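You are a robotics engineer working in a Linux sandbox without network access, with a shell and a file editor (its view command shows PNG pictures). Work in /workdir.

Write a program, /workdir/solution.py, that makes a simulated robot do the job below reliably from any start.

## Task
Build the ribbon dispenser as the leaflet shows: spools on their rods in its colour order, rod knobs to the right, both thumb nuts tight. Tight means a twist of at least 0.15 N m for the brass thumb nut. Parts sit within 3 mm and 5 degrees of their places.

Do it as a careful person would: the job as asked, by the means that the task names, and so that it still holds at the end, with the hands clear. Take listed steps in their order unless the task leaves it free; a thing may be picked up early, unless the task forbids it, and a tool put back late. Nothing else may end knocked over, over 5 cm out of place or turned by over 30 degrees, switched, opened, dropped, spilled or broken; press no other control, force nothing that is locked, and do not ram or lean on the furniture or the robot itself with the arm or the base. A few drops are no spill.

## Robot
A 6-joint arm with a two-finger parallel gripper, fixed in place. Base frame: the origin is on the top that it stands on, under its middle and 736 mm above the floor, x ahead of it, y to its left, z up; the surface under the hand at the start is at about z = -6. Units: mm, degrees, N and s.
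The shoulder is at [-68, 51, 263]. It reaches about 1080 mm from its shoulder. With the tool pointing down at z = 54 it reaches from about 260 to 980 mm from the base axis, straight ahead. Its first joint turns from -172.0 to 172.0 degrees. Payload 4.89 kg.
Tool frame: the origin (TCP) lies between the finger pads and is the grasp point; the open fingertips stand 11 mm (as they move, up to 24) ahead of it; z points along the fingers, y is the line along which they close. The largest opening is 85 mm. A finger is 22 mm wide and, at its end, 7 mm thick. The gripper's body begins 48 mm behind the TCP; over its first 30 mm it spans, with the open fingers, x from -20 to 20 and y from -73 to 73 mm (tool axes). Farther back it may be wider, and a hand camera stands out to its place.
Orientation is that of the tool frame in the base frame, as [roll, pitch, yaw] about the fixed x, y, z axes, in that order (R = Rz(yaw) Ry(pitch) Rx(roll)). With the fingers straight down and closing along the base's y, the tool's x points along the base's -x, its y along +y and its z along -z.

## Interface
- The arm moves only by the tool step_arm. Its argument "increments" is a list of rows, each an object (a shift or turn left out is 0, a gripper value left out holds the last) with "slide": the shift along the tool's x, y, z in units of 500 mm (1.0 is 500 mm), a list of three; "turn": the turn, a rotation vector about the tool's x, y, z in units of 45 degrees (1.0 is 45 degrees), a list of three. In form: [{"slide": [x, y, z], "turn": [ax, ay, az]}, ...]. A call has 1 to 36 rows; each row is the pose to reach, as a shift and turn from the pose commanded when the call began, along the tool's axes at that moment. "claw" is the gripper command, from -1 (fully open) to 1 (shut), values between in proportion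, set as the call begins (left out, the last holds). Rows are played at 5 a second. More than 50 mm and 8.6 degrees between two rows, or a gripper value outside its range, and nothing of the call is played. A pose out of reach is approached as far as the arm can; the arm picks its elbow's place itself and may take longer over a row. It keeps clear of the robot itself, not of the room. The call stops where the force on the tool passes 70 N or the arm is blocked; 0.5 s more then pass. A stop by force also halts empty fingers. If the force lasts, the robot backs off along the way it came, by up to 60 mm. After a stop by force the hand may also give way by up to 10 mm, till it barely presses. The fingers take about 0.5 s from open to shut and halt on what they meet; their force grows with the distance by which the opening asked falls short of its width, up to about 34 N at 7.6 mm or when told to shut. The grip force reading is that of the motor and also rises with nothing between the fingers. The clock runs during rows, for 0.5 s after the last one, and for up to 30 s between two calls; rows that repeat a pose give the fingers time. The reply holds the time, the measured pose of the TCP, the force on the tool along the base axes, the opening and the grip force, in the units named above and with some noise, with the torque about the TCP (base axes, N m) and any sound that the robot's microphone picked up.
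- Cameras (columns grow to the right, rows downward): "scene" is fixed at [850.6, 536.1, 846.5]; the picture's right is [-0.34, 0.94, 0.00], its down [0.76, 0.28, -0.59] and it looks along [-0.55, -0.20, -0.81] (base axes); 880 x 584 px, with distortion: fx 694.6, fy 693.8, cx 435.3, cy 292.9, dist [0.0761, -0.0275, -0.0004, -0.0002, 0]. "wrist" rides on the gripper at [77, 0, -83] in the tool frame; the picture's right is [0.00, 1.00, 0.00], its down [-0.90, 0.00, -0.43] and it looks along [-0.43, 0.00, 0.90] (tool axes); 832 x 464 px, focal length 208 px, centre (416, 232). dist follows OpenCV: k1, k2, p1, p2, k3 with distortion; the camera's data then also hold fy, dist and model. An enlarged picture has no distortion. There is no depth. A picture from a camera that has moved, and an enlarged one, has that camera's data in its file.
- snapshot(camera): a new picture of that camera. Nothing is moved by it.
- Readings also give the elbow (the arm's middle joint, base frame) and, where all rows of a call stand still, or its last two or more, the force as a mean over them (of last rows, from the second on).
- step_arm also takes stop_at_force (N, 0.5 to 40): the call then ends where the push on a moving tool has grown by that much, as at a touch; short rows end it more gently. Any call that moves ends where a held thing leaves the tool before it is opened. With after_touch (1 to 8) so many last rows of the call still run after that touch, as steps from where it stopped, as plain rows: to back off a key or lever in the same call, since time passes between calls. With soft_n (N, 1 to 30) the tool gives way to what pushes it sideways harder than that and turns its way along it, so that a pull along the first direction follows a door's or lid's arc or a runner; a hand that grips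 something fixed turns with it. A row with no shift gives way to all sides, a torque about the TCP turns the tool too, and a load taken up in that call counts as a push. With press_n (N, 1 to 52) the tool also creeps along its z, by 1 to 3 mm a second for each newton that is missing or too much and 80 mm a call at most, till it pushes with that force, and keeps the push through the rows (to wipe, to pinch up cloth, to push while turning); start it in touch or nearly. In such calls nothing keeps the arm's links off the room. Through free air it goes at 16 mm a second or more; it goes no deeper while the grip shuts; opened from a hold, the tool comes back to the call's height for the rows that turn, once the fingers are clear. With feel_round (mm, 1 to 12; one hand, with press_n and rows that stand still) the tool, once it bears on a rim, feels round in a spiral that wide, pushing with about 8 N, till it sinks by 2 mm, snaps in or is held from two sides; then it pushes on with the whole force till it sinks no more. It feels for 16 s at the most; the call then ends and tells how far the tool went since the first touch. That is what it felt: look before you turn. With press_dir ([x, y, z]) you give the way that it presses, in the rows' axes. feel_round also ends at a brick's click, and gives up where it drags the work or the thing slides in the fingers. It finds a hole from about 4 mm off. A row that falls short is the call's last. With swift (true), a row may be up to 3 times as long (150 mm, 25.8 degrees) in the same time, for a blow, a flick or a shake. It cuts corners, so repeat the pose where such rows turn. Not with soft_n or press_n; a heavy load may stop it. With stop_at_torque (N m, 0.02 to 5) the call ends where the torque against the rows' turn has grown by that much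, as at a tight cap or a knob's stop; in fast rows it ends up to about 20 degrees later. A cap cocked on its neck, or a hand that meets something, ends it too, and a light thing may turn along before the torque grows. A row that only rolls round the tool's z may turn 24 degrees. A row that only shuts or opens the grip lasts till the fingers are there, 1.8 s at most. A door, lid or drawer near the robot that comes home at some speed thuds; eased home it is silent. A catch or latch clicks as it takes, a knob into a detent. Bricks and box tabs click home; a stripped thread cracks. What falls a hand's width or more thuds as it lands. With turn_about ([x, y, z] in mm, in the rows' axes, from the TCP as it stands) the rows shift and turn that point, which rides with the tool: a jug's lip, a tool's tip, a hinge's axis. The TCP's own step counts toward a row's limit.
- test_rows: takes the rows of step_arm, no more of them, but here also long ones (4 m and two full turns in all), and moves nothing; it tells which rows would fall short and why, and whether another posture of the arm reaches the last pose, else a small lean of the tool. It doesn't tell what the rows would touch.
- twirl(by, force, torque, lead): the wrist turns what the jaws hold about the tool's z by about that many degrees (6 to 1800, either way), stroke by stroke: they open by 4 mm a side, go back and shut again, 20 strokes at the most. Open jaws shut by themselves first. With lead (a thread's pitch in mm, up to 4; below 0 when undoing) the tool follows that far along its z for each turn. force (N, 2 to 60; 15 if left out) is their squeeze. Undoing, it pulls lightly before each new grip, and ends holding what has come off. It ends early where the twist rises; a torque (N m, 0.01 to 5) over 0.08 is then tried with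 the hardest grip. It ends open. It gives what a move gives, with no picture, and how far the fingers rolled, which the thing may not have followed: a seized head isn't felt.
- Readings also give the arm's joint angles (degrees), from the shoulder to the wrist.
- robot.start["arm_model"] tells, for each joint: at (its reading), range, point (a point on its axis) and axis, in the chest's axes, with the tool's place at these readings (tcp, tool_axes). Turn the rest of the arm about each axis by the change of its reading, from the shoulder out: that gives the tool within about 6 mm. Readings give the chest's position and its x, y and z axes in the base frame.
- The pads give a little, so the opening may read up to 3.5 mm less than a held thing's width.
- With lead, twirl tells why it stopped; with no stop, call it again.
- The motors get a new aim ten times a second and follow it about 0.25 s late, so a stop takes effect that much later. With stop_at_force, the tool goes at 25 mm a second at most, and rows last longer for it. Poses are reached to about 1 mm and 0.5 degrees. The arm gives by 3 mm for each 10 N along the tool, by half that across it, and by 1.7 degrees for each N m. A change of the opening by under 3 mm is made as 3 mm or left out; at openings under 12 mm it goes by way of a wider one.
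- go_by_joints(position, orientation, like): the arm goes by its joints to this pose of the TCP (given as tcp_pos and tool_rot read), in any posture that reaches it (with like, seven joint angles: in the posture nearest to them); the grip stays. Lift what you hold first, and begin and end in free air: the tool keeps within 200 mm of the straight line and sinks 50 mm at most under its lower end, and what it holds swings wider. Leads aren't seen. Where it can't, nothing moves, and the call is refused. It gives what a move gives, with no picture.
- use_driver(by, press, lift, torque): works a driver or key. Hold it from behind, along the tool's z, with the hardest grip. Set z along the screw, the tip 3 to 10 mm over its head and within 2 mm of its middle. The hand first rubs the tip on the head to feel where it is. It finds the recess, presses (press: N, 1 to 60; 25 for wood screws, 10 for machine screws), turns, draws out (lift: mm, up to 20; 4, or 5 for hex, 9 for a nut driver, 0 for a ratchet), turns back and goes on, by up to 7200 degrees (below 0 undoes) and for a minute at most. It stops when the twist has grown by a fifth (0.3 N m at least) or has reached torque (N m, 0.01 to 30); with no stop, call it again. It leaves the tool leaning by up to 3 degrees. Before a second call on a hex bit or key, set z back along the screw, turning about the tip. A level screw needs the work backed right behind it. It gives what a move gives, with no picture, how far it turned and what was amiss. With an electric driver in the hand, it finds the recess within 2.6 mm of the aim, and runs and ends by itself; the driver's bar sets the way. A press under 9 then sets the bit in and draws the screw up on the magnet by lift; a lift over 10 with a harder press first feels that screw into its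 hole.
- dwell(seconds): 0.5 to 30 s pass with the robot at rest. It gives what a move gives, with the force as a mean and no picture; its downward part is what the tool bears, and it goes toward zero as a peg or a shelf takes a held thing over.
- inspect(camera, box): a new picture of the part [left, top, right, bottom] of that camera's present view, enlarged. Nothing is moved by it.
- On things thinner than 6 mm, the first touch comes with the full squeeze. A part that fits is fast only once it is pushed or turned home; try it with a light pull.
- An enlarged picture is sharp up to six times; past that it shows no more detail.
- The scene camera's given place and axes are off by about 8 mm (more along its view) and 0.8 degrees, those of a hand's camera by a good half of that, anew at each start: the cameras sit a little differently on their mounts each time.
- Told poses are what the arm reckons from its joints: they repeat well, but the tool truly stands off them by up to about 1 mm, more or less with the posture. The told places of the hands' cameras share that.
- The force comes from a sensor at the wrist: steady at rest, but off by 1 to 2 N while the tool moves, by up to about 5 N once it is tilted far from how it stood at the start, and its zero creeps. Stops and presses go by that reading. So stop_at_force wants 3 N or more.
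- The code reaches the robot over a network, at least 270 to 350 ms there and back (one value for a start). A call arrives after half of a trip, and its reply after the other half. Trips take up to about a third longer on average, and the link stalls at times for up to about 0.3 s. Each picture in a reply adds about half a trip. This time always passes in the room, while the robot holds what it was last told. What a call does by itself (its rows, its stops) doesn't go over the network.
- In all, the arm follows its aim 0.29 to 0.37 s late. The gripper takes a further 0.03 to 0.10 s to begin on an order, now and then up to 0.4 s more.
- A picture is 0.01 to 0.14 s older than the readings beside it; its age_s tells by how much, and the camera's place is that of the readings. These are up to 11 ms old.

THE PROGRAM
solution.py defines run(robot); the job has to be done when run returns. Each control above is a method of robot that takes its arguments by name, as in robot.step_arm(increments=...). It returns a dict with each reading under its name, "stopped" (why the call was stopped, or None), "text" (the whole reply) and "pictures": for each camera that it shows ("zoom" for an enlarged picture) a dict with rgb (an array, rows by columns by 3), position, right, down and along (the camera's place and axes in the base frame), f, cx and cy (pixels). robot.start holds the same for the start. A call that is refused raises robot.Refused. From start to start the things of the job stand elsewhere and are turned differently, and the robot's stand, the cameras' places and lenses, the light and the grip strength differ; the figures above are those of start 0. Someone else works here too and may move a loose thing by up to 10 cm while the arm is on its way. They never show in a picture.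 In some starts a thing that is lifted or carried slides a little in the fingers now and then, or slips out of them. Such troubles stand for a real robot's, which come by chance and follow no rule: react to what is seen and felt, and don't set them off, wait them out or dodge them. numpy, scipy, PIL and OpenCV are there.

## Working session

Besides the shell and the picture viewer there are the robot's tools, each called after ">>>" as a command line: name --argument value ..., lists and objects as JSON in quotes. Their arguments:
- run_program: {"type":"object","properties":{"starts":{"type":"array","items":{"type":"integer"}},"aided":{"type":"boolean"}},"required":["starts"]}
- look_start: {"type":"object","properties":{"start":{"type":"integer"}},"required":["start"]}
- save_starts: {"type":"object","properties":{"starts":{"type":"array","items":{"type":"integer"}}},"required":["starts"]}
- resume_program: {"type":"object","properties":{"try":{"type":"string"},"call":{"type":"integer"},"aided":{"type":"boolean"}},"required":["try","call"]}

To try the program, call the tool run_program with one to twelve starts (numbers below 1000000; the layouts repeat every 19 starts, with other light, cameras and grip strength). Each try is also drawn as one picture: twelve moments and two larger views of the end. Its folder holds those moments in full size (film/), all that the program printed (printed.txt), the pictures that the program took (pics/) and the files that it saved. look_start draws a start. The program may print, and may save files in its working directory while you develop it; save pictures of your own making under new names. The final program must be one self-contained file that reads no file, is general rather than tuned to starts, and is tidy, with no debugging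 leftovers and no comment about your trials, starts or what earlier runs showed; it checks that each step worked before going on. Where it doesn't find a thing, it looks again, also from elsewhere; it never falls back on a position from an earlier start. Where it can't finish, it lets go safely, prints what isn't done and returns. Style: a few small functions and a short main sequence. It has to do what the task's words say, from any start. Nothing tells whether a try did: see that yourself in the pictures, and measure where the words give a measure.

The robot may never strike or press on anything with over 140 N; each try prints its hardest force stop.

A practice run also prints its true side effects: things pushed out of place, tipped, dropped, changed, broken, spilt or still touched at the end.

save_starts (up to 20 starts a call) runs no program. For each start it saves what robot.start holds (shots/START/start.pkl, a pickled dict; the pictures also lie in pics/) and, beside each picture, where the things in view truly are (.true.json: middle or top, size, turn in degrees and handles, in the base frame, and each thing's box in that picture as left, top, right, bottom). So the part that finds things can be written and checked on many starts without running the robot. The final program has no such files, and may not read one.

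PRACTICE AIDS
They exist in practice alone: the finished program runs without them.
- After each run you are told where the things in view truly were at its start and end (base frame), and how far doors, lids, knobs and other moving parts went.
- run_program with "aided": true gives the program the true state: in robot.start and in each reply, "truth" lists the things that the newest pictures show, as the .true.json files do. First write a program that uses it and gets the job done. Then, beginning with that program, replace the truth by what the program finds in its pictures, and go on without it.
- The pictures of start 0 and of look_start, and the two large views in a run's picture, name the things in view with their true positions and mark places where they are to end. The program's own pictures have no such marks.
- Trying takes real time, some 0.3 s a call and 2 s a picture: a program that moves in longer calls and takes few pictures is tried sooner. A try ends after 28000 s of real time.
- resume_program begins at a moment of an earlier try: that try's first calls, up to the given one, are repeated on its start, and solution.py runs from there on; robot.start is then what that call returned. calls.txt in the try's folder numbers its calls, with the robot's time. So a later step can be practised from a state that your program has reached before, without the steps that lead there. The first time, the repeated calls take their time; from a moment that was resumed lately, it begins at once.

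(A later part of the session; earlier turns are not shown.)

```bash
cd /workdir; python3 tools/ev.py runs/038_*; sed -n '436,458p;640,690p' runs/038_start13/debug.txt | cut -c1-170; sed -n 76,92p runs/038_start17/debug.txt | cut -c1-150; grep SURVEY runs/038_start17/debug.txt | head -7
```

```text
038_start13 pan -0.4/0.7 pan -0.3/0.6 rod -1.5/1.5 rod -1.3/1.3 pin 0.2/0.6 red -1.3/1.4 yel -2.8/3.1!! tea 0.0/0.5 pur -0.5/0.7 blu -1.9/2.0 bar 0.7/0.8 nut 0.6/1.1 nut 0.7/1.0  rods 1.,-1.7,-1.0 0.6,-1.,-0.9 2.9,0.8,1.3 0.8,-1.4,-0.8 0.4,-1.2,-1.1->[-1.1, -1.1] spools [0.9, -1.6, 0.5, -3.0] | tight 0.30 0.30 | min misfit 0.00 | feel 3
038_start14 pan 0.3/0.9 pan 0.2/0.9 rod -0.5/1.0 rod -1.3/1.4 pin 1.7/1.8 red -0.5/0.8 yel -1.4/1.5 tea 1.7/2.1 pur 0.2/0.7 blu -1.3/1.4 bar -1.5/1.6 nut 0.3/0.8 nut 0.3/0.6  rods 0.2,-2.1,-2.1 1.1,-1.3,-1.4 0.6,-1.8,-1.2 0.9,-0.9,-0.9 0.9,-0.6,-1.0->[-0.8, -1.0] spools [1.1, -0.9, 1.0, -1.6] | tight 0.31 0.30 | min misfit 0.00 | feel 1
038_start17 pan -0.6/1.1 pan -0.2/1.4 rod -1.1/2.0 rod -0.8/1.6 pin 0.6/1.7 red -0.7/1.2 yel -2.1/2.5 tea 0.4/1.0 pur -1.0/1.6 blu -2.5/2.9!! bar 0.3/0.9 nut 0.0/0.6 nut 0.5/1.1  rods 1.1,-0.2,-0.7 0.9,-0.7,-0.1 1.6,-1.1,-0.1 1.1,-0.5,0.0->[-1.4, -0.6] spools [1.4, -1.1, 0.7, -2.1] | tight 0.34 0.34 | min misfit 0.59 | feel 0
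038_start5 pan -0.4/0.6 pan 0.0/0.9 rod -0.4/0.4 rod -1.4/1.4 pin 0.9/1.3 red -0.7/0.9 yel -2.9/3.0!! tea 1.2/1.3 pur 0.4/0.7 blu -0.5/0.9 bar -0.1/0.5 nut -1.3/1.5 nut -0.4/0.8  rods 1.7,-1.,-1.6 1.1,-0.5,-0.8 2.8,0.6,1.0 1.2,-1.2,-0.6 3.6,2.3,1.4 1.,-0.4,-1.0->[-1.5, -1.5] spools [1.2, -0.9, 0.6, -2.2] | tight 0.32 0.43 | min misfit 0.00 | feel 1
    #476 t1109 feed<thread [133.2 -13.2  82.9] F [ 1.5 -0.1 -0.2] Tz 0.03 op 16.6 
    #477 t1111 feed<thread [118.3 -12.8  79.8] F [ 1.5  0.4 -0.3] Tz 0.06 op 16.6 
    #478 t1113 feed<thread [111.7 -13.2  77.7] F [ 1.3 -0.1 -0.1] Tz -0.01 op 16.6 
    #479 t1115 feed<thread [101.8 -13.   74.3] F [ 1.7 -0.2  0. ] Tz -0.01 op 16.6 
    #480 t1119 feed<thread [ 66.  -13.3  73.2] F [ 1.6  0.4 -0.4] Tz 0.03 op 16.6 
    #481 t1121 fit_rod [ 66.1 -13.3  73. ] F [ 1.4 -0.1  0.3] Tz 0.01 op 16.6 
    #482 t1123 nudge<fit_rod [ 68.6 -12.9  73.1] F [0.5 0.3 0.8] Tz 0.0 op 16.6 
    #483 t1124 nudge<fit_rod [ 68.6 -12.9  73.1] F [0.8 0.  0. ] Tz -0.01 op 16.6 
    #484 t1126 nudge<fit_rod [ 70.2 -13.1  72.9] F [ 0.9 -0.1  0.3] Tz 0.0 op 16.6 
    #485 t1128 nudge<fit_rod [ 70.2 -13.1  73. ] F [ 1.1 -0.2  0.6] Tz 0.01 op 16.6 
    #486 t1129 nudge<fit_rod [ 68.8 -12.7  73. ] F [ 1.4 -0.6  0.3] Tz -0.02 op 16.6 
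    #487 t1131 grip<release [ 68.8 -12.7  72.9] F [ 1.  -0.7  0.2] Tz -0.03 op 25.0 
    #488 t1134 release<fit_rod [ 89.4 -13.  129.3] F [1.2 0.  0. ] Tz 0.0 op 25.0 
  FIT v128 misfit<confirm 0.75 [  4.  -12.8  53. ] d [ 1.2 -0.7  0.  -0.  -0.   0.2] -true spool rod [-0.7 -0.4  0.2] tilt 90
    #490 t1138 travel<centre_row [ 90.  -13.3 122.7] F [ 1.5 -0.2  1. ] Tz 0.0 op 31.7 
  FIT v129 look_at_base<centre_row 0.82 [-0.3 -0.1 25.1] d [-0.4  0.5  0.1  0.   0.   0.1] -true dispenser  [-0.5 -0.5  0.3] tilt 0
  FIT v130 misfit<centre_row 0.79 [-23.1 -12.8  51.7] d [-0.1  0.3  0.6 -0.   0.4  0. ] -true pink ribbo [-0.8 -0.4  0.9] tilt 90
  FIT v131 misfit<centre_row 0.86 [ 22.3 -12.7  51.7] d [-0.   0.3 -1.  -0.  -0.1 -0. ] -true yellow rib [ 0.6 -0.9  0.8] tilt 90
  FIT v132 misfit<centre_row 0.74 [  3.9 -12.9  53.1] d [ 0.9 -0.2  0.  -0.   0.   0.1] -true spool rod [-0.8 -0.4  0.3] tilt 90
STEP fit_bar 10 call 490
  test_rows can_reach<views_of would fall short: row 7, 8 (row 7: joint 3 at its end (1 is at the shoulder); short by 38.0 mm and 0.0 degrees; no clear posture reaches th
    #497 t1144 travel<views_of [289.6  55.3 216.5] F [1.2 0.  0.6] Tz 0.0 op 85.1 
  SURVEY v133 bar[255  53]
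  FIT v157 misfit<confirm 0.88 [ 48.3 -70.9  46.5] d [ 0.6 -2.8 -0.   0.  -0.   0. ] -true brass thum [-1.4 -1.   0.7] tilt 0
    #683 t1599 travel<centre_row [ 89.2  48.3 124. ] F [ 1.6 -0.7  0.7] Tz -0.01 op 30.4 
  FIT v158 look_at_base<centre_row 0.81 [-0.4 -0.5 25.2] d [-0.8 -1.7  0.2  0.   0.  -0.2] -true dispenser  [-0.6 -0.9  0.4] tilt 0
  FIT v159 misfit<centre_row 0.98 [-20.7  47.7  51.7] d [-0.   1.1  2.9  0.1  0.5  0. ] -true teal ribbo [-1.2 -1.1  0.9] tilt 90
  FIT v160 misfit<centre_row 0.97 [24.1 47.1 51.8] d [-0.1  0.6  0.8 -0.   0.1  0. ] -true blue ribbo [-0.5 -0.2  1. ] tilt 90
  FIT v161 misfit<centre_row 0.75 [ 6.1 47.2 53.1] d [-1.3 -0.7 -0.1 -0.   0.2 -0.1] -true spool rod [-0.5 -0.4  0.3] tilt 90
    #688 t1606 move_exactly<centre_row [70.1 46.6 67.6] F [ 1.9 -0.2  1. ] Tz 0.02 op 30.4 
    #689 t1607 grip<centre_row [70.1 46.6 67.7] F [ 2.4 -0.6  0.8] Tz 0.03 op 16.6 
    #690 t1609 nudge<centre_row [67.9 46.2 67.7] F [1.8 0.4 1. ] Tz 0.02 op 16.6 
    #691 t1611 nudge<centre_row [67.9 46.1 67.7] F [ 1.4 -0.2  0.8] Tz 0.0 op 16.6 
    #692 t1612 nudge<centre_row [68.6 46.6 67.8] F [ 0.9 -1.3  0.7] Tz 0.02 op 16.6 
    #693 t1614 nudge<centre_row [68.7 46.6 67.8] F [ 1.5 -1.2  1. ] Tz 0.02 op 16.6 
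    #694 t1616 nudge<centre_row [67.9 46.2 68. ] F [ 1.5 -0.2  0.7] Tz 0.0 op 16.6 
    #695 t1617 grip<release [68.  46.2 67.9] F [ 1.5 -0.1  0.4] Tz 0.01 op 24.3 
    #696 t1620 release<centre_row [ 88.7  46.2 124.2] F [ 0.8 -0.3  0.1] Tz -0.01 op 24.3 
    #697 t1623 travel<centre_row [ 89.5  46.4 123.2] F [ 1.8 -0.3  1.2] Tz 0.01 op 32.3 
  FIT v162 look_at_base<centre_row 0.91 [-0.3 -0.4 25.2] d [ 0.1  0.   0.2  0.   0.  -0. ] -true dispenser  [-0.5 -0.9  0.3] tilt 0
  FIT v163 misfit<centre_row 0.96 [-22.8  47.   51.7] d [-0.   0.3  0.8 -0.   0.4 -0. ] -true teal ribbo [-0.4 -0.7  0.9] tilt 90
  FIT v164 misfit<centre_row 0.98 [22.  46.7 51.8] d [-0.1  0.2 -1.4 -0.2  0.  -0. ] -true blue ribbo [-0.6 -0.6  0.9] tilt 90
  FIT v165 misfit<centre_row 0.78 [ 4.2 46.6 53.1] d [ 0.8 -0.  -0.  -0.  -0.2  0.2] -true spool rod [-0.4 -1.   0.3] tilt 90
    #702 t1628 travel<centre_row [ 88.9 -13.9 123.6] F [ 1.7 -0.3  0.9] Tz 0.01 op 32.3 
  FIT v166 look_at_base<centre_row 0.91 [-0.2 -0.4 25.2] d [0.1 0.1 0.2 0.  0.  0. ] -true dispenser  [-0.5 -0.8  0.4] tilt 0
  FIT v167 misfit<centre_row 0.78 [-23.4 -12.8  51.8] d [-0.1  0.5  0.4  0.   0.3 -0. ] -true pink ribbo [-0.1 -0.4  0.9] tilt 90
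  FIT v168 misfit<centre_row 0.81 [ 22.  -12.9  51.8] d [-0.1  0.5 -1.2  0.2 -0.1 -0. ] -true yellow rib [ 1.3 -1.1  0.9] tilt 90
  FIT v169 misfit<centre_row 0.77 [  3.6 -13.1  53.2] d [ 1.1 -0.3  0.  -0.  -0.   0. ] -true spool rod [-0.1 -0.6  0.4] tilt 90
STEP inspect_work 13 call 702
    #707 t1634 travel<inspect_work [ 60.   -4.6 175.2] F [ 1.6 -0.1  0.6] Tz 0.02 op 85.1 
  FIT v170 look_at_base<inspect_work 0.94 [-0.5 -0.4 25. ] d [-0.2 -0.  -0.   0.   0.  -0. ] -true dispenser  [-0.7 -0.8  0.1] tilt 0
  FIT v171 misfit<inspect_work 0.87 [40.2 16.8 37.3] d [-0.4  0.2 -0.1 -0.   0.   0. ] -true green side [-0.4 -0.1 -0.5] tilt 0
  FIT v172 misfit<inspect_work 0.94 [-40.7  17.1  37.3] d [-0.3  0.2 -0.1  0.2  0.1  0. ] -true green side [-0.3 -0.9 -0.5] tilt 0
  FIT v173 misfit<inspect_work 0.94 [-22.8  47.1  51.5] d [-0.1  0.4  0.9 -0.3  0.1 -0. ] -true teal ribbo [-0.4 -0.6  0.7] tilt 90
  FIT v174 misfit<inspect_work 0.97 [-0.7 46.8 51.5] d [-0.1  0.2 -0.4 -0.3  0.1 -0. ] -true purple rib [-1.3 -0.7  0.7] tilt 90
  FIT v175 misfit<inspect_work 0.99 [21.7 46.4 51.5] d [-0.1 -0.1 -1.6 -0.2 -0.1 -0. ] -true blue ribbo [-1.  -0.9  0.7] tilt 90
  FIT v176 misfit<inspect_work 0.63 [ 3.6 46.6 53. ] d [ 1.1 -0.1  0.  -0.  -0.3  0.3] -true spool rod [-1.  -1.   0.2] tilt 90
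  FIT v177 misfit<inspect_work 0.72 [-23.5 -12.8  51.5] d [-0.   0.5  0.5 -0.   0.1 -0. ] -true pink ribbo [-0.2 -0.4  0.7] tilt 90
  FIT v178 misfit<inspect_work 0.57 [ -2.7 -13.   51.5] d [ 0.   0.3 -2.1 -0.1 -0.1 -0. ] -true red ribbon [-1.4 -0.4  0.6] tilt 90
  FIT v179 misfit<inspect_work 0.79 [ 20.  -11.6  51.4] d [ 0.   1.8 -3.   0.6 -0.2  0. ] -true yellow rib [-0.7  0.2  0.6] tilt 90
  FIT v180 misfit<inspect_work 0.68 [  3.4 -12.9  52.9] d [ 1.1 -0.5 -0.  -0.  -0.2 -0.1] -true spool rod [-0.3 -0.4  0.1] tilt 90
  FIT v181 misfit<inspect_work 0.93 [ -1.2 -69.8  34.5] d [ 0.3 -0.6  0.1 -0.4 -0.1  0.3] -true guide bar [-0.8 -0.1  0.7] tilt 0
  FIT v182 misfit<inspect_work 0.93 [-50.6 -70.4  46.5] d [ 0.3  0.   0.  -0.  -0.   0. ] -true brass thum [-0.3 -1.1  0.6] tilt 0
  FIT v183 misfit<inspect_work 0.91 [ 49.3 -70.8  46.5] d [ 0.2  0.1  0.  -0.  -0.1  0. ] -true brass thum [-0.4 -0.9  0.6] tilt 0
    #722 t1648 travel<inspect_work [  3.8  59.8 175.3] F [ 1.9 -0.6  0.8] Tz -0.04 op 85.1 
  FIT v184 look_at_base<inspect_work 0.91 [-1.  -0.3 25.2] d [-0.5  0.1  0.2  0.   0.   0. ] -true dispenser  [-1.2 -0.8  0.3] tilt 0
  FIT v185 misfit<inspect_work 0.68 [ 18.9 -12.8  51.6] d [ 0.   0.6 -3.6  0.1 -0.   0. ] -true yellow rib [-1.8 -0.9  0.8] tilt 90
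    #725 t1655 travel<inspect_work [ -4.5 -51.4 176.2] F [1.4 0.1 1.2] Tz 0.02 op 85.1 
    #726 t1657 travel<inspect_work [ -5.2 -60.4 176. ] F [1.4 0.8 1.3] Tz 0.04 op 85.1 
  FIT v186 look_at_base<inspect_work 0.95 [-0.8 -0.4 25. ] d [ 0.1 -0.1 -0.   0.   0.  -0. ] -true dispenser  [-1.1 -0.9  0.1] tilt 0
  FIT v187 misfit<inspect_work 0.61 [ 19.1 -12.6  51.5] d [ 0.   1.  -3.5  0.  -0.1 -0. ] -true yellow rib [-1.6 -0.7  0.6] tilt 90
PRINT Not done: yellow spool
  EXAMINE v24 panel [-200.   60.   31.] h90 [0. 0. 1.] true [-200.   60.   32.]t0 [41. 17. 38.]t0
  PICK panel grip 9 [-200.1  108.    60.5] [264.8   0.2   0.1   0. ]
    #97 t256 travel<hover_over [-198.7   97.1  150.3] F [ 0.1 -0.3  1. ] Tz 0.0 op 30.4 
    #98 t258 travel<hover_over [-200.4  107.8  115.6] F [0.  0.  1.5] Tz 0.01 op 30.4 
  FIT v27 hover_over<pick 0.92 [-199.8   60.    30.3] d [-0.1 -0.2 -0.5 -0.4 -0.4 -0.1] -true green side [ 0.3 -0.2 -1.6] tilt 0
    #100 t260 pick<pick [-199.9  107.8  110.5] F [0.6 0.2 1.3] Tz 0.02 op 30.4 
    #101 t263 move_exactly<pick [-200.   107.8   60.2] F [0.9 0.3 0.8] Tz 0.0 op 30.4 
    #102 t265 grip<pick [-200.   108.    60.3] F [0.1 0.9 1. ] Tz 0.0 op 8.1 
  FIT v28 pick<pick 0.79 [-199.9   60.    30.4] d [-0.1 -0.   0.1  0.   0.4 -0.1] -true green side [ 0.2 -0.1 -1.5] tilt 0
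    #105 t271 carry<put_down [-105.4  -15.6   80.1] F [ 0.1 -0.1  0.6] Tz 0.02 op 8.1 
  FIT v29 look_at_held<carry 0.96 [-139.6  -49.6   50.4] d [ 0.   0.1  0.  -0.  -0.  -0. ] -true green side [ 0.1  0.2 -1.5] tilt 0
  FIT v29 look_at_held<carry 0.96 [-139.5  -49.4   50.6] d [-0.2  0.1 -0.2 -0.   0.1 -0. ] -true green side [ 0.2  0.3 -1.2] tilt 0
    #107 t273 move_exactly<guide [-105.4  -15.6   80. ] F [ 0.5 -0.2  0.7] Tz 0.02 op 8.1 
    #108 t276 lower<insert [-105.6  -15.7   58. ] F [0.6 0.4 1.3] Tz 0.02 op 8.1 STOP
    #109 t278 grip<release [-105.6  -15.7   58. ] F [0.7 0.5 0.5] Tz 0.02 op 22.0 
    #110 t280 release<put_down [-105.9  -16.   118. ] F [ 0.  -0.2  0.5] Tz -0.01 op 22.0 
  PICK panel grip 0 [-140.  -50.   59.] [219.7   0.    0.    0. ]
  SURVEY v5 bar[255  55] red[235 -75] purple[140 -75] nut[  53 -174] yellow[ 117 -156] rod[150  51] rod[202  51]
  SURVEY v6 nut[ -51 -144] nut[  53 -174] rod[144  51] blue[-133 -129] yellow[ 120 -154] purple[140 -75]
  SURVEY v7 pink[-230  -60] blue[-134 -128] teal[-213 -201] panel[-145   64] panel[-200   60]
  SURVEY v8 panel[-145   60] blue[-133 -125] pink[-229  -59] panel[-200   60]
  SURVEY v11 nut[ -51 -144] blue[-133 -128]
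  SURVEY v23 pink[-231  -62] panel[-200   60]
  SURVEY v32 nut[ -51 -144] pink[-230  -60] blue[-135 -130] panel[-117  -35]
```

```bash
cd /workdir && wc -l src/* && cat src/g_steps.py
```

```text
   67 src/a_geometry.py
  286 src/b_shapes.py
  281 src/c_vision.py
  146 src/d_arm.py
  178 src/e_bench.py
  252 src/f_handling.py
  230 src/g_steps.py
  128 src/x_debug.py
 1568 total


# ---------------------------------------------------------------- the leaflet's steps

ROWS = {47: ("teal", "purple", "blue"), -13: ("pink", "red", "yellow")}    # by y, from left to right
SPOOL_LANES = (-18, -24.5), (5, -1.5), (23, 22.5)                          # x on the way down and at rest
ROD_PATH = ((50, 56, 15), (39, 52.5, 15), (33, 51, 15), (27, 51.2, 15), (22, 52.3, 9), (12, 50.2, 8), (4, 51, 5.5),
            (-11, 50.2, 4.5), (-19, 51.2, 3), (-30, 54.3, 0), (-65.7, 54.3, 0))   # tip: x, z, slope
ROD_FEELERS = (0, -1.5), (0, 1.5), (0, -3), (0, 3), (1.5, -0.5), (-1.5, -0.5), (0, 4.5), (0, -4.5)  # y, z
END_PLAY = 3.2                                                             # between a centred row and a panel
THREAD_PITCH, HALF_STROKE, TIGHT = 1.0, 135.0, 0.15
TRIES = 10


def get_bearings(bench):
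    if bench.base is None:
        bench.sight_base()
    bench.calibrate()
    for place in LOOKOUTS[2::-1]:
        bench.survey(bench.board @ shift(*place))
    bench.racks = [(bench.on_board(part.pose) @ shift(x), half) for part in bench.loose for x, half in part.kind.rack]


def fit_panel(bench, x):
    take(bench, bench.locate("panel"), 270)
    place = shift(x, 17, 37.5) @ turn(z=270 if bench.held.grip is PANEL.grips[0] else 90)
    carry(bench, bench.base @ shift(z=22) @ place)
    bench.look_at_base()
    insert(bench, bench.base @ place, 14, 8)
    release(bench)
    confirm(bench, Part("panel", PANEL, place))


def fit_spool(bench, colour, lane, y):
    """Brings a spool in from the front; in the front row the hand is tipped away from the back one."""
    stance = turn(z=180) @ turn(x=-15 if y < 0 else 0) @ turn(y=90)
    place = shift(lane[1], y, 48) @ stance
    take(bench, bench.locate(colour), 135)
    carry(bench, bench.base @ shift(lane[0] / 2, -105, 56) @ stance)
    bench.look_at_base()
    for point in ((lane[0], -75, 55), (lane[0], y, 55), (lane[1], y, 51)):
        guide(bench, bench.base @ shift(*point) @ stance)
    if lower(bench, bench.base @ place, 4) > 3:
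        raise Trouble("the spool does not sit in the cradle")
    release(bench, 5.5)
    confirm(bench, Part(colour, SPOOL, place))


def progress(bench, pose, y):
    """How many points of its path through a row a rod at this pose has passed."""
    tip = apply(inv(bench.base) @ pose, (ROD.half[0], 0, 0))
    in_row = norm(tip[1:] - (y, 55)) < 14 and pose[:3, 0] @ bench.base[:3, 0] < -0.8
    return sum(x > tip[0] for x, *_ in ROD_PATH) if in_row else 0


def thread(bench, y):
    """Feeds the held rod through a row of spools; backs it out again if it finds no way."""
    def feed(index, feeler, force):
        x, z, slope = ROD_PATH[index]
        pose = bench.base @ shift(x, y + feeler[0], z + feeler[1]) @ turn(z=180) @ turn(y=slope) @ shift(-ROD.half[0])
        return not bench.arm.go(pose @ inv(bench.held.pose), step=3, stop_at_force=force)

    reached = farthest = progress(bench, bench.arm.pose @ bench.held.pose, y) - 1
    feeler, feelers = (0, 0), list(ROD_FEELERS)
    while reached < len(ROD_PATH) - 1:
        if feed(reached + 1, feeler, 3.5):
            reached += 1
            if reached > farthest + 1:
                farthest, feelers = reached, list(ROD_FEELERS)
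        elif not still_holding(bench):
            raise Trouble("the part is not in the fingers")
        elif feelers:
            feeler, reached = feelers.pop(0), max(reached - 1, 0)
            feed(reached, feeler, 6)
        else:
            for index in range(reached, -1, -1):
                feed(index, (0, 0), 10)
            raise Trouble("the rod catches")


def centre_row(bench, y):
    """Draws a rod along by its knob till it and the spools that ride on it are all close to their places."""
    left, _, right, rod = (part for part in bench.built if part.pose[1, 3] == y)
    arm, grip, along = bench.arm, ROD.grips[0], bench.base[:3, 0]
    for _ in range(4):
        bench.travel(bench.base @ rod.pose @ grip.tool @ shift(z=-60), opening=grip.opening)
        bench.look_at_base()
        errors = np.array([misfit(bench, part)[0] for part in (left, right, rod)])
        if not 2.1 < abs(errors).max() < np.inf:
            return
        arm.move_exactly(bench.base @ shift(errors[2]) @ rod.pose @ grip.tool)
        arm.grip(0)
        lead = errors[2] - errors[:2].mean()
        if abs(lead) > 1.8:
            arm.nudge(along, -errors[2] - np.copysign(END_PLAY, lead))
            arm.nudge(along, np.copysign(END_PLAY, lead))
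        else:
            arm.nudge(along, -errors[:2].mean())
        release(bench)


def fit_rod(bench, y):
    """The rod drags the spools against the left panel; so it goes in a little too far and brings them back."""
    place, rod = shift(5, y, 53) @ turn(z=180), bench.locate("rod")
    if "rod" in bench.lost and not progress(bench, rod.pose, y):
        confirm(bench, bench.built.pop())
    take(bench, rod, 180)
    if not progress(bench, bench.held.part.pose, y):
        carry(bench, bench.base @ shift(118, 0, 22) @ place @ turn(y=15))
        bench.look_at_base()
    thread(bench, y)
    bench.arm.go(shift(z=-1) @ bench.arm.aim, stop_at_force=3)
    bench.arm.nudge(bench.base[:3, 0], END_PLAY)
    release(bench)
    bench.built[-3:] = [spool._replace(pose=shift(x, y, 51.5) @ turn(y=90))
                        for spool, x in zip(bench.built[-3:], (-23.5, 0, 23.5))]
    confirm(bench, Part("rod", ROD, place))
    centre_row(bench, y)


def fit_bar(bench):
    place = shift(0, -70, 34.5) @ turn(z=180)
    take(bench, bench.locate("bar"), 180)
    carry(bench, bench.base @ shift(120, -60, 10) @ place)
    carry(bench, bench.base @ shift(z=28) @ place)
    bench.look_at_base()
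    insert(bench, bench.base @ place, 20, 5)
    release(bench)
    confirm(bench, Part("bar", BAR, place))


def roll(arm, angle, step, sink=0.0, **options):
    """Turns the tool about its own z."""
    count = int(abs(angle) / step) + 1
    return arm.play(np.linspace(np.zeros(6), (0, 0, sink, 0, 0, angle), count + 1)[1:], **options)


def tighten(arm, zero):
    """Turns on by degrees till the twist is twice what counts as tight; returns the greatest twist."""
    twists = [0.0]
    while len(twists) < 18 and twists[-1] < 2 * TIGHT:
        roll(arm, 3, 5)
        twists.append(arm.reply["ft_torque"][2] - zero)
    return max(twists)


def screw_down(arm):
    """Runs the held nut down in strokes with a light grip, then tightens it with a firm one."""
    home = homeward(arm.pose)
    start = shift(*arm.pose[:3, 3]) @ pointing(home + HALF_STROKE)
    for _ in range(14):
        before = heading_and_tilt(arm.aim)[0]
        stroke = max(before - home + HALF_STROKE, 0)
        seated = roll(arm, stroke, 15, THREAD_PITCH * stroke / 360, stop_at_torque=0.1)
        after = heading_and_tilt(arm.aim)[0]
        start = shift(z=THREAD_PITCH * (after - before) / 360) @ start
        arm.grip(31)
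        roll(arm, after - home - HALF_STROKE, 24)
        arm.move(start)
        zero = arm.reply["ft_torque"][2]
        arm.grip(0 if seated else 23.5)
        if abs(arm.opening - NUT.grips[0].width) > 3.5:
            raise Trouble("the nut is not on its stud")
        if seated and tighten(arm, zero) > 1.5 * TIGHT:
            return
    raise Trouble("the nut does not get tight")


def fit_nut(bench, stud):
    heading = homeward(bench.base @ stud) + HALF_STROKE - bearing(bench.base[:, 0])
    place = stud @ shift(z=46.5) @ turn(z=heading)
    take(bench, bench.locate("nut"), heading)
    if apart(bench.held.part.pose, bench.base @ stud) > 3:
        carry(bench, bench.base @ shift(z=20) @ place)
        bench.look_at_base()
        insert(bench, bench.base @ shift(z=6) @ place, 5, 4)
    part_with(bench)
    screw_down(bench.arm)
    release(bench, 5.5)
    confirm(bench, Part("nut", NUT, place))


def steps():
    yield "right panel", fit_panel, (40.5,)
    yield "left panel", fit_panel, (-40.5,)
    for y, colours in ROWS.items():
        for colour, lane in zip(colours, SPOOL_LANES):
            yield f"{colour} spool", fit_spool, (colour, lane, y)
        yield f"rod of the {colours[0]} spool's row", fit_rod, (y,)
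    yield "guide bar", fit_bar, ()
    yield "left nut", fit_nut, (STUDS[0],)
    yield "right nut", fit_nut, (STUDS[1],)


def build(bench):
    """Works through the steps, beginning one anew if it goes wrong; returns the titles of those left."""
    tries = Counter()
    while (todo := list(steps())[len(bench.built):]) and tries[todo[0][0]] < TRIES:
        title, step, arguments = todo[0]
        tries[title] += 1
        try:
            if not bench.racks:
                get_bearings(bench)
            step(bench, *arguments)
        except Trouble as trouble:
            print(f"{title}: {trouble}.")
            let_go(bench)
    return [title for title, *_ in todo]


def inspect_work(bench):
    """Lifts the hand clear and looks at the dispenser; returns the titles of the parts that are not at their places."""
    doubtful = [(title, part) for (title, *_), part in zip(steps(), bench.built)]
    for lean, swing in ((15, 0), (15, 90), (15, -90)):
        with suppress(Trouble):
            if doubtful:
                bench.travel(gaze(bench.base @ shift(z=50), 220, lean, swing), opening=85)
                bench.look_at_base()
                doubtful = [(title, part) for title, part in doubtful if norm(misfit(bench, part)) > 3]
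    return [title for title, _ in doubtful]


def run(robot):
    bench = Bench(robot)
    left = build(bench)
    for rod in (part for part in bench.built if part.kind is ROD):
        with suppress(Trouble):
            centre_row(bench, rod.pose[1, 3])
    left = inspect_work(bench) + left
    print("Not done: " + ", ".join(left) if left else "The dispenser is built.")
```

```bash
cd /workdir && cat src/a_geometry.py src/b_shapes.py
```

```text
"""Builds the ribbon dispenser as its leaflet shows.

Parts are found by matching their edges in pictures. Poses are 4 x 4 matrices in the robot's base
frame (mm, degrees). The dispenser's own frame lies under the middle of its base, with x to the
right and y to the back.
"""
import itertools
from collections import Counter, namedtuple
from contextlib import suppress
from dataclasses import dataclass

import cv2
import numpy as np
from numpy.linalg import inv, norm
from scipy.optimize import least_squares
from scipy.spatial.transform import Rotation


# ---------------------------------------------------------------- poses

def shift(x=0.0, y=0.0, z=0.0):
    pose = np.eye(4)
    pose[:3, 3] = x, y, z
    return pose


def turn(x=0.0, y=0.0, z=0.0):
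    """A turn by the rotation vector (x, y, z)."""
    pose = np.eye(4)
    pose[:3, :3] = Rotation.from_rotvec([x, y, z], degrees=True).as_matrix()
    return pose


def offset(six):
    """The pose, or poses, of three shifts and a rotation vector."""
    six = np.asarray(six, float)
    pose = np.tile(np.eye(4), six.shape[:-1] + (1, 1))
    pose[..., :3, :3] = Rotation.from_rotvec(six[..., 3:], degrees=True).as_matrix()
    pose[..., :3, 3] = six[..., :3]
    return pose


def between(a, b):
    """The three shifts and the rotation vector that lead from a to b, in a's axes."""
    step = inv(a) @ b
    return np.r_[step[:3, 3], Rotation.from_matrix(step[:3, :3]).as_rotvec(degrees=True)]


def apply(pose, points):
    return np.asarray(points) @ pose[:3, :3].T + pose[:3, 3]


def unit(vectors):
    return vectors / (norm(vectors, axis=-1, keepdims=True) + 1e-9)


def wrap(angle):
    return (angle + 180) % 360 - 180


def bearing(vector):
    return np.degrees(np.arctan2(vector[1], vector[0]))


def apart(a, b):
    """The level distance between two poses."""
    return norm(a[:2, 3] - b[:2, 3])


# ---------------------------------------------------------------- shapes
# A shape is a table of points on edges: place, direction, the normals of the two faces that meet
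# there and, for the outline of a round shaft, its signed radius.

def edge(a, b, face=(0, 0, 1), other=(0, 0, 1), radius=0.0):
    a, b = np.array(a, float), np.array(b, float)
    count = max(1, round(norm(b - a) / 4))
    return np.array([np.r_[a + (b - a) * (i + 0.5) / count, unit(b - a), face, other, radius]
                     for i in range(count)])


def outline(corners, z, up=1, sides=False):
    """A closed line, counter-clockwise, on a face that looks up or down."""
    rows = []
    for a, b in zip(corners, np.roll(corners, -1, 0)):
        other = unit(np.array([b[1] - a[1], a[0] - b[0], 0])) if sides else (0, 0, up)
        rows.append(edge((*a, z), (*b, z), (0, 0, up), other))
    return np.vstack(rows)


def prism(corners, low, high):
    return np.vstack([outline(corners, high, 1, True), outline(corners, low, -1, True)])


def circle(radius, x=0.0, y=0.0):
    angles = np.linspace(0, 2 * np.pi, 8 + 4 * int(radius / 3), endpoint=False)
    return np.c_[np.cos(angles), np.sin(angles)] * radius / np.cos(angles[1] / 2) + (x, y)


def rectangle(length, width, x=0.0, y=0.0):
    return np.array([(-1, -1), (1, -1), (1, 1), (-1, 1)]) * (length / 2, width / 2) + (x, y)


def moved(shape, pose):
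    turned = (shape[:, 3:12].reshape(-1, 3) @ pose[:3, :3].T).reshape(-1, 9)
    return np.c_[apply(pose, shape[:, :3]), turned, shape[:, 12]]


def block(xs, ys, zs):
    return np.array(list(itertools.product(xs, ys, zs)), float)


def distances(points, pose, half):
    """How far points lie outside a solid: a box, or a cylinder where two of its half sizes are equal."""
    local = abs(apply(inv(pose), points))
    pair = [axis for axis in range(3) if half.count(half[axis]) == 2]
    if pair:
        local[..., pair] = norm(local[..., pair], axis=-1, keepdims=True)
    return (local - half).max(-1)


def body_points(half):
    """Points all through a solid."""
    points = block(*(np.linspace(-size, size, 2 * int(size / 8) + 3) for size in half))
    return points[distances(points, np.eye(4), half) < 2]


def base_shape():
    slots = [outline(rectangle(9.3, 81.7, x, 17), 21.2) for x in (-40.5, 40.5)]
    collars = [outline(circle(7, x, -70), 30) for x in (-50, 50)]
    return np.vstack([outline(rectangle(149.7, 180), 21.2), *slots, *collars])


def panel_shape():
    half = [(58, 14), (58, 49), (48, 59), (38.5, 59), (35.5, 56), (35.5, 40), (24.5, 40), (24.5, 56), (21.5, 59)]
    profile = np.array(half + [(-x, z) for x, z in half[::-1]]) - (0, 29.5)
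    ridges = [edge((x, -4, z), (x, 4, z)) for x, z in profile if z > 15]
    faces = moved(prism(profile, -4, 4), turn(x=90))
    return np.vstack([faces[(faces[:, 2] > 0) | (abs(faces[:, 0]) > 40)], *ridges * 3])


def spool_shape():
    rings = [outline(circle(r), 11.5 * up, up) for r in (23.7, 11, 6.3) for up in (1, -1)]
    flanges = [outline(circle(26), z, 0, True) for z in (-9.4, 9.4)]
    return np.vstack([prism(circle(26), -11, 11), *rings, *flanges])


def rod_shape():
    both = (0, 0, 1), (0, 0, -1)
    shaft = [edge((-42, 0, 0), (56, 0, 0), *both, radius) for radius in (5, -5)]
    knob = [edge((-64, 0, 0), (-48, 0, 0), *both, radius) for radius in (8.3, -8.3)]
    ends = np.vstack([prism(circle(8.1), -66.4, -45.9), *[outline(circle(2.3), 67, 1, True)] * 3])
    return np.vstack([*shaft, *knob * 3, moved(ends, turn(y=90))])


def bar_shape():
    edges = prism(rectangle(127.2, 19.3), -4.5, 4.5)
    holes = [outline(circle(4, x), 4.5 * up, up) for x in (-50, 50) for up in (1, -1)]
    return np.vstack([edges, *[edges[abs(edges[:, 4]) > 0.5], *holes] * 2])


def nut_shape():
    holes = [outline(circle(3.05), 7.5 * up, up) for up in (1, -1)]
    return np.vstack([prism(circle(12.4), -7.5, 7.5), *holes * 2])


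# ---------------------------------------------------------------- the hand

def pointing(heading, lean=0.0):
    """Fingers down, camera towards heading; a positive lean tips the hand away from the camera's side."""
    return turn(z=heading) @ turn(x=180) @ turn(y=lean)


def fingertip(opening):
    """How far the fingertips stand ahead of the TCP."""
    return np.sqrt(57.15 ** 2 - (opening / 2 - 6) ** 2) - 33


def finger_solids(opening):
    """The corners of the pads, fingers and links, in the tool frame."""
    half, tip = opening / 2, fingertip(opening)
    pad = block((-11, 11), (half - 0.8, half + 7.5), (tip - 38, tip))
    finger = block((-8, 8), (half, half + 14), (tip - 48, tip - 9))
    links = np.vstack([block((-19.5, 19.5), (half, half + 31), (tip - 56, tip - 38)),
                       block((-19.5, 19.5), (6, 45 + half * 0.65), (-85,))])
    return [solid * (1, side, 1) for solid in (pad, finger, links) for side in (1, -1)]


def hand_points(opening):
    """Points all over the fingers, the hand's body, its camera and the wrist, in the tool frame."""
    rest = [block((-38, 38), (-38, 38), (-78, -125)), block((-55, -33), (-18, 18), (-85, -122)),
            block((64, 98), (-12, 12), (-85, -118)), block((-50, 50), (-50, 50), (-125, -200, -290))]
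    return np.vstack([np.linspace(a, b, 5) for solid in finger_solids(opening) + rest
                      for a, b in itertools.combinations(solid, 2)])


# ---------------------------------------------------------------- the kit
# Colour tests take hue, saturation and brightness at a kind's spots, for one pose or many.

RIBBONS = {"red": (0, 0.64), "yellow": (49, 0.65), "teal": (188, 0.61),
           "blue": (225, 0.62), "purple": (263, 0.46), "pink": (334, 0.34)}


def in_picture(hue, saturation, brightness):
    return brightness.min(-1) > 0


def ribbon_gaps(hue, saturation):
    """How unlike each of the ribbons these colours are."""
    return np.array([np.median(np.hypot(wrap(hue - tone), 80 * (saturation - depth)), -1)
                     for tone, depth in RIBBONS.values()])


def ribbon(hue, saturation, brightness):
    return ribbon_gaps(hue, saturation).min(0) < 20


def green(hue, saturation, brightness):
    return ((abs(hue - 160) < 32) & (saturation > 0.12) & (saturation < 0.5)).mean(-1) > 0.8


def steel(hue, saturation, brightness):
    return (saturation < np.where(hue < 180, 0.2, 0.42)).mean(-1) > 0.7


def steel_with_knob(hue, saturation, brightness):
    knob, shaft = brightness[..., :6], brightness[..., 12:]
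    dark = np.sort(knob)[..., 4] < np.minimum(0.48 * brightness.max(-1), 0.6 * shaft.max(-1))
    return dark & in_picture(hue, saturation, brightness) & steel(hue, saturation, brightness)


# A way of lying: its pose over the board, and how far a first guess at it may be off, in the part's axes.
Rest = namedtuple("Rest", "pose play", defaults=[(4, 2.5, 0, 0, 0, 2)])
# A way of holding: the tool's pose, the width held, the opening on the way there and the pose in which
# it puts the part down. A grip with which the part cannot be fitted names the one to take then.
Grip = namedtuple("Grip", "tool width opening put_down then", defaults=[None])
Part = namedtuple("Part", "name kind pose play", defaults=[(1.5, 1.5, 1.5, 1, 1, 1)])


@dataclass(eq=False)
class Kind:
    """What is known of one kind of part, in a frame at its middle."""
    name: str
    shape: np.ndarray
    half: tuple                 # half its size
    spots: np.ndarray           # where its colours are read
    looks: object               # the test of those colours
    twins: list                 # the turns that leave it as it is
    rests: list                 # how it is laid out
    tilts: tuple = ()           # at which to look for it once it has fallen
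    grips: tuple = ()
    support: float = 0.55       # the share of its edges that a picture has to show
    rack: tuple = ()            # the blocks on which it is laid out: their x and half size


def upright(width, depth):
    """A grip from above, with the fingertips this far under the part's middle."""
    return shift(z=fingertip(width) - depth) @ pointing(0)


def slanted(width, depth):
    """A grip that lets the hand give the part a quarter turn, with the pads' corners this far under its middle."""
    return shift(z=-depth) @ pointing(0, 45) @ shift(11, 0, -fingertip(width))


def symmetries(step, flips=(0, 180)):
    return [turn(z=angle) @ turn(x=flip) for angle in range(0, 360, step) for flip in flips]


def tilts(axis, *angles):
    return [turn(**{axis: angle}) for angle in angles]


def slid(grip, *places):
    """A grip, shifted to other places along the part, for when its own is in the way."""
    return [grip._replace(tool=shift(x) @ grip.tool, then=grip.then or grip) for x in places]


def panel_grips():
    top = Grip(shift(z=29.5) @ pointing(0), 8, 30, shift(z=29.5))
    corner = top._replace(tool=shift(-22, 0, 18) @ pointing(0, 45))
    raising = Grip(turn(x=-90) @ slanted(59, 2.3), 59, 76, shift(z=58) @ turn(y=90) @ turn(x=90), then=corner)
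    flat = Grip(turn(x=-90) @ upright(59, 2.3), 59, 72, shift(z=4) @ turn(x=90), then=raising)
    mirrored = raising._replace(tool=turn(x=180) @ raising.tool)
    askew = [Grip(turn(x=-tilt) @ upright(57, rise), 57, 67, shift(z=rise + 3) @ turn(x=tilt), then=raising)
             for tilt, rise in ((76, 8), (104, 8), (62, 15), (118, 15))]
    return top, corner, raising, mirrored, flat, *askew, *slid(top, -48), *slid(corner, -34), *slid(flat, -30, 30)


def spool_grips():
    rim = Grip(turn(y=-90) @ upright(52, 6), 52, 72, shift(z=26) @ turn(y=90))
    raising = Grip(slanted(52, 8), 52, 68, rim.put_down, then=rim)
    flat = Grip(upright(52, 4), 52, 62, shift(z=11), then=raising)
    faces = Grip(turn(y=-90) @ turn(z=90) @ upright(22, 0), 22, 34, rim.put_down, then=rim)
    return rim, raising, faces, flat


def rod_grips():
    deep = Grip(shift(-56) @ pointing(0, 20) @ shift(-3, 0, 8 - fingertip(17)), 17, 32, shift(z=7) @ turn(y=1.8))
    shallow = deep._replace(tool=deep.tool @ shift(2, 0, -5), opening=28)
    shaft = Grip(upright(10, 4), 10, 24, deep.put_down, then=shallow)
    steep = deep._replace(tool=shift(-54) @ upright(17, 3), opening=28)
    return deep, shallow, steep, shaft, *slid(shaft, -28, 35)


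def bar_grips():
    flat = Grip(upright(20, 3), 20, 34, shift(z=4.5))
    tipping = Grip(turn(x=-90) @ upright(9, -1), 9, 24, shift(z=10.5) @ turn(x=50), then=flat)
    return flat, *slid(flat, -28, -55), tipping, *slid(tipping, -35, 35)


def nut_grips():
    top = Grip(upright(26, 1.5), 26, 42, shift(z=7.5))
    return top, Grip(shift(-5) @ slanted(26, 5), 26, 40, top.put_down, then=top)


BASE = Kind("base", base_shape(), (75, 90, 22), np.zeros((1, 3)), in_picture, [np.eye(4)],
            [Rest(shift(z=z)) for z in (-9, 0, 9)])
PANEL = Kind("panel", panel_shape(), (58, 4, 29.5), block((-45, -15, 0, 15, 45), (0,), (20,)), green,
             symmetries(180, (0,)), [Rest(shift(z=31.5))], tilts("x", 0, 30, 55, 75, 90, 110, 130),
             panel_grips(), support=0.42, rack=[(0, (55, 22, 16))])
SPOOL = Kind("spool", spool_shape(), (26, 26, 11), np.pad(circle(3) * 5, ((0, 0), (0, 1))), ribbon, symmetries(10),
             [Rest(shift(z=11), (2.5, 2.5, 2, 6, 6, 0)), Rest(shift(z=26) @ turn(y=90), (0, 6, 2.5, 5, 0, 0))],
             tilts("x", 0, 25, 50, 70, 90), spool_grips())
ROD = Kind("rod", rod_shape(), (67, 8.5, 8.5),
           np.vstack([block((-62, -56, -50), (-4, 4), (2,)), block((-75, -60, -45), (-16, 16), (0,)),
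                      block(range(-35, 60, 12), (0,), (2,))]), steel_with_knob,
           tilts("x", 0, -25, 25), [Rest(shift(z=17))], tilts("y", 0, 12, -12, -25), rod_grips(),
           support=0.5, rack=[(x, (4, 22, 17)) for x in (-31, 39)])
BAR = Kind("bar", bar_shape(), (64, 10, 4.5), block((-36, -12, 12, 36), (-4, 4), (0,)), steel, symmetries(180),
           [Rest(shift(z=16.5))], tilts("x", 0, 35, 65, 90), bar_grips(),
           support=0.6, rack=[(x, (4, 22, 12)) for x in (-35, 35)])
NUT = Kind("nut", nut_shape(), (13, 13, 7.5), np.zeros((1, 3)), in_picture, symmetries(10),
           [Rest(shift(z=7.5))], tilts("x", 0, 40, 90), nut_grips())
KINDS = {kind.name: kind for kind in (PANEL, SPOOL, ROD, BAR, NUT)}


def fallen_rests(kind):
    """How a part may lie once it has fallen: on the board, or on top of something."""
    points = body_points(kind.half)
    return [Rest(shift(z=floor - apply(tilt, points)[:, 2].min()) @ tilt, (4, 4, 4, 7, 7, 7))
            for tilt in kind.tilts for floor in (0, 14, 28, 48)]


def squared(kind, pose):
    """A round part's pose, turned about its axis till its y is level; an axis all but upright or level is made so."""
    if kind is ROD:
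        return pose @ turn(x=-np.degrees(np.arctan2(pose[2, 1], pose[2, 2])))
    if kind not in (SPOOL, NUT):
        return pose
    tilt = np.degrees(np.arctan2(norm(pose[:2, 2]), pose[2, 2]))
    square = 90 * round(tilt / 90)
    level_y = turn(z=bearing(pose[:, 2])) @ turn(y=square if abs(tilt - square) < 5 else tilt)
    return shift(*pose[:3, 3]) @ level_y
```

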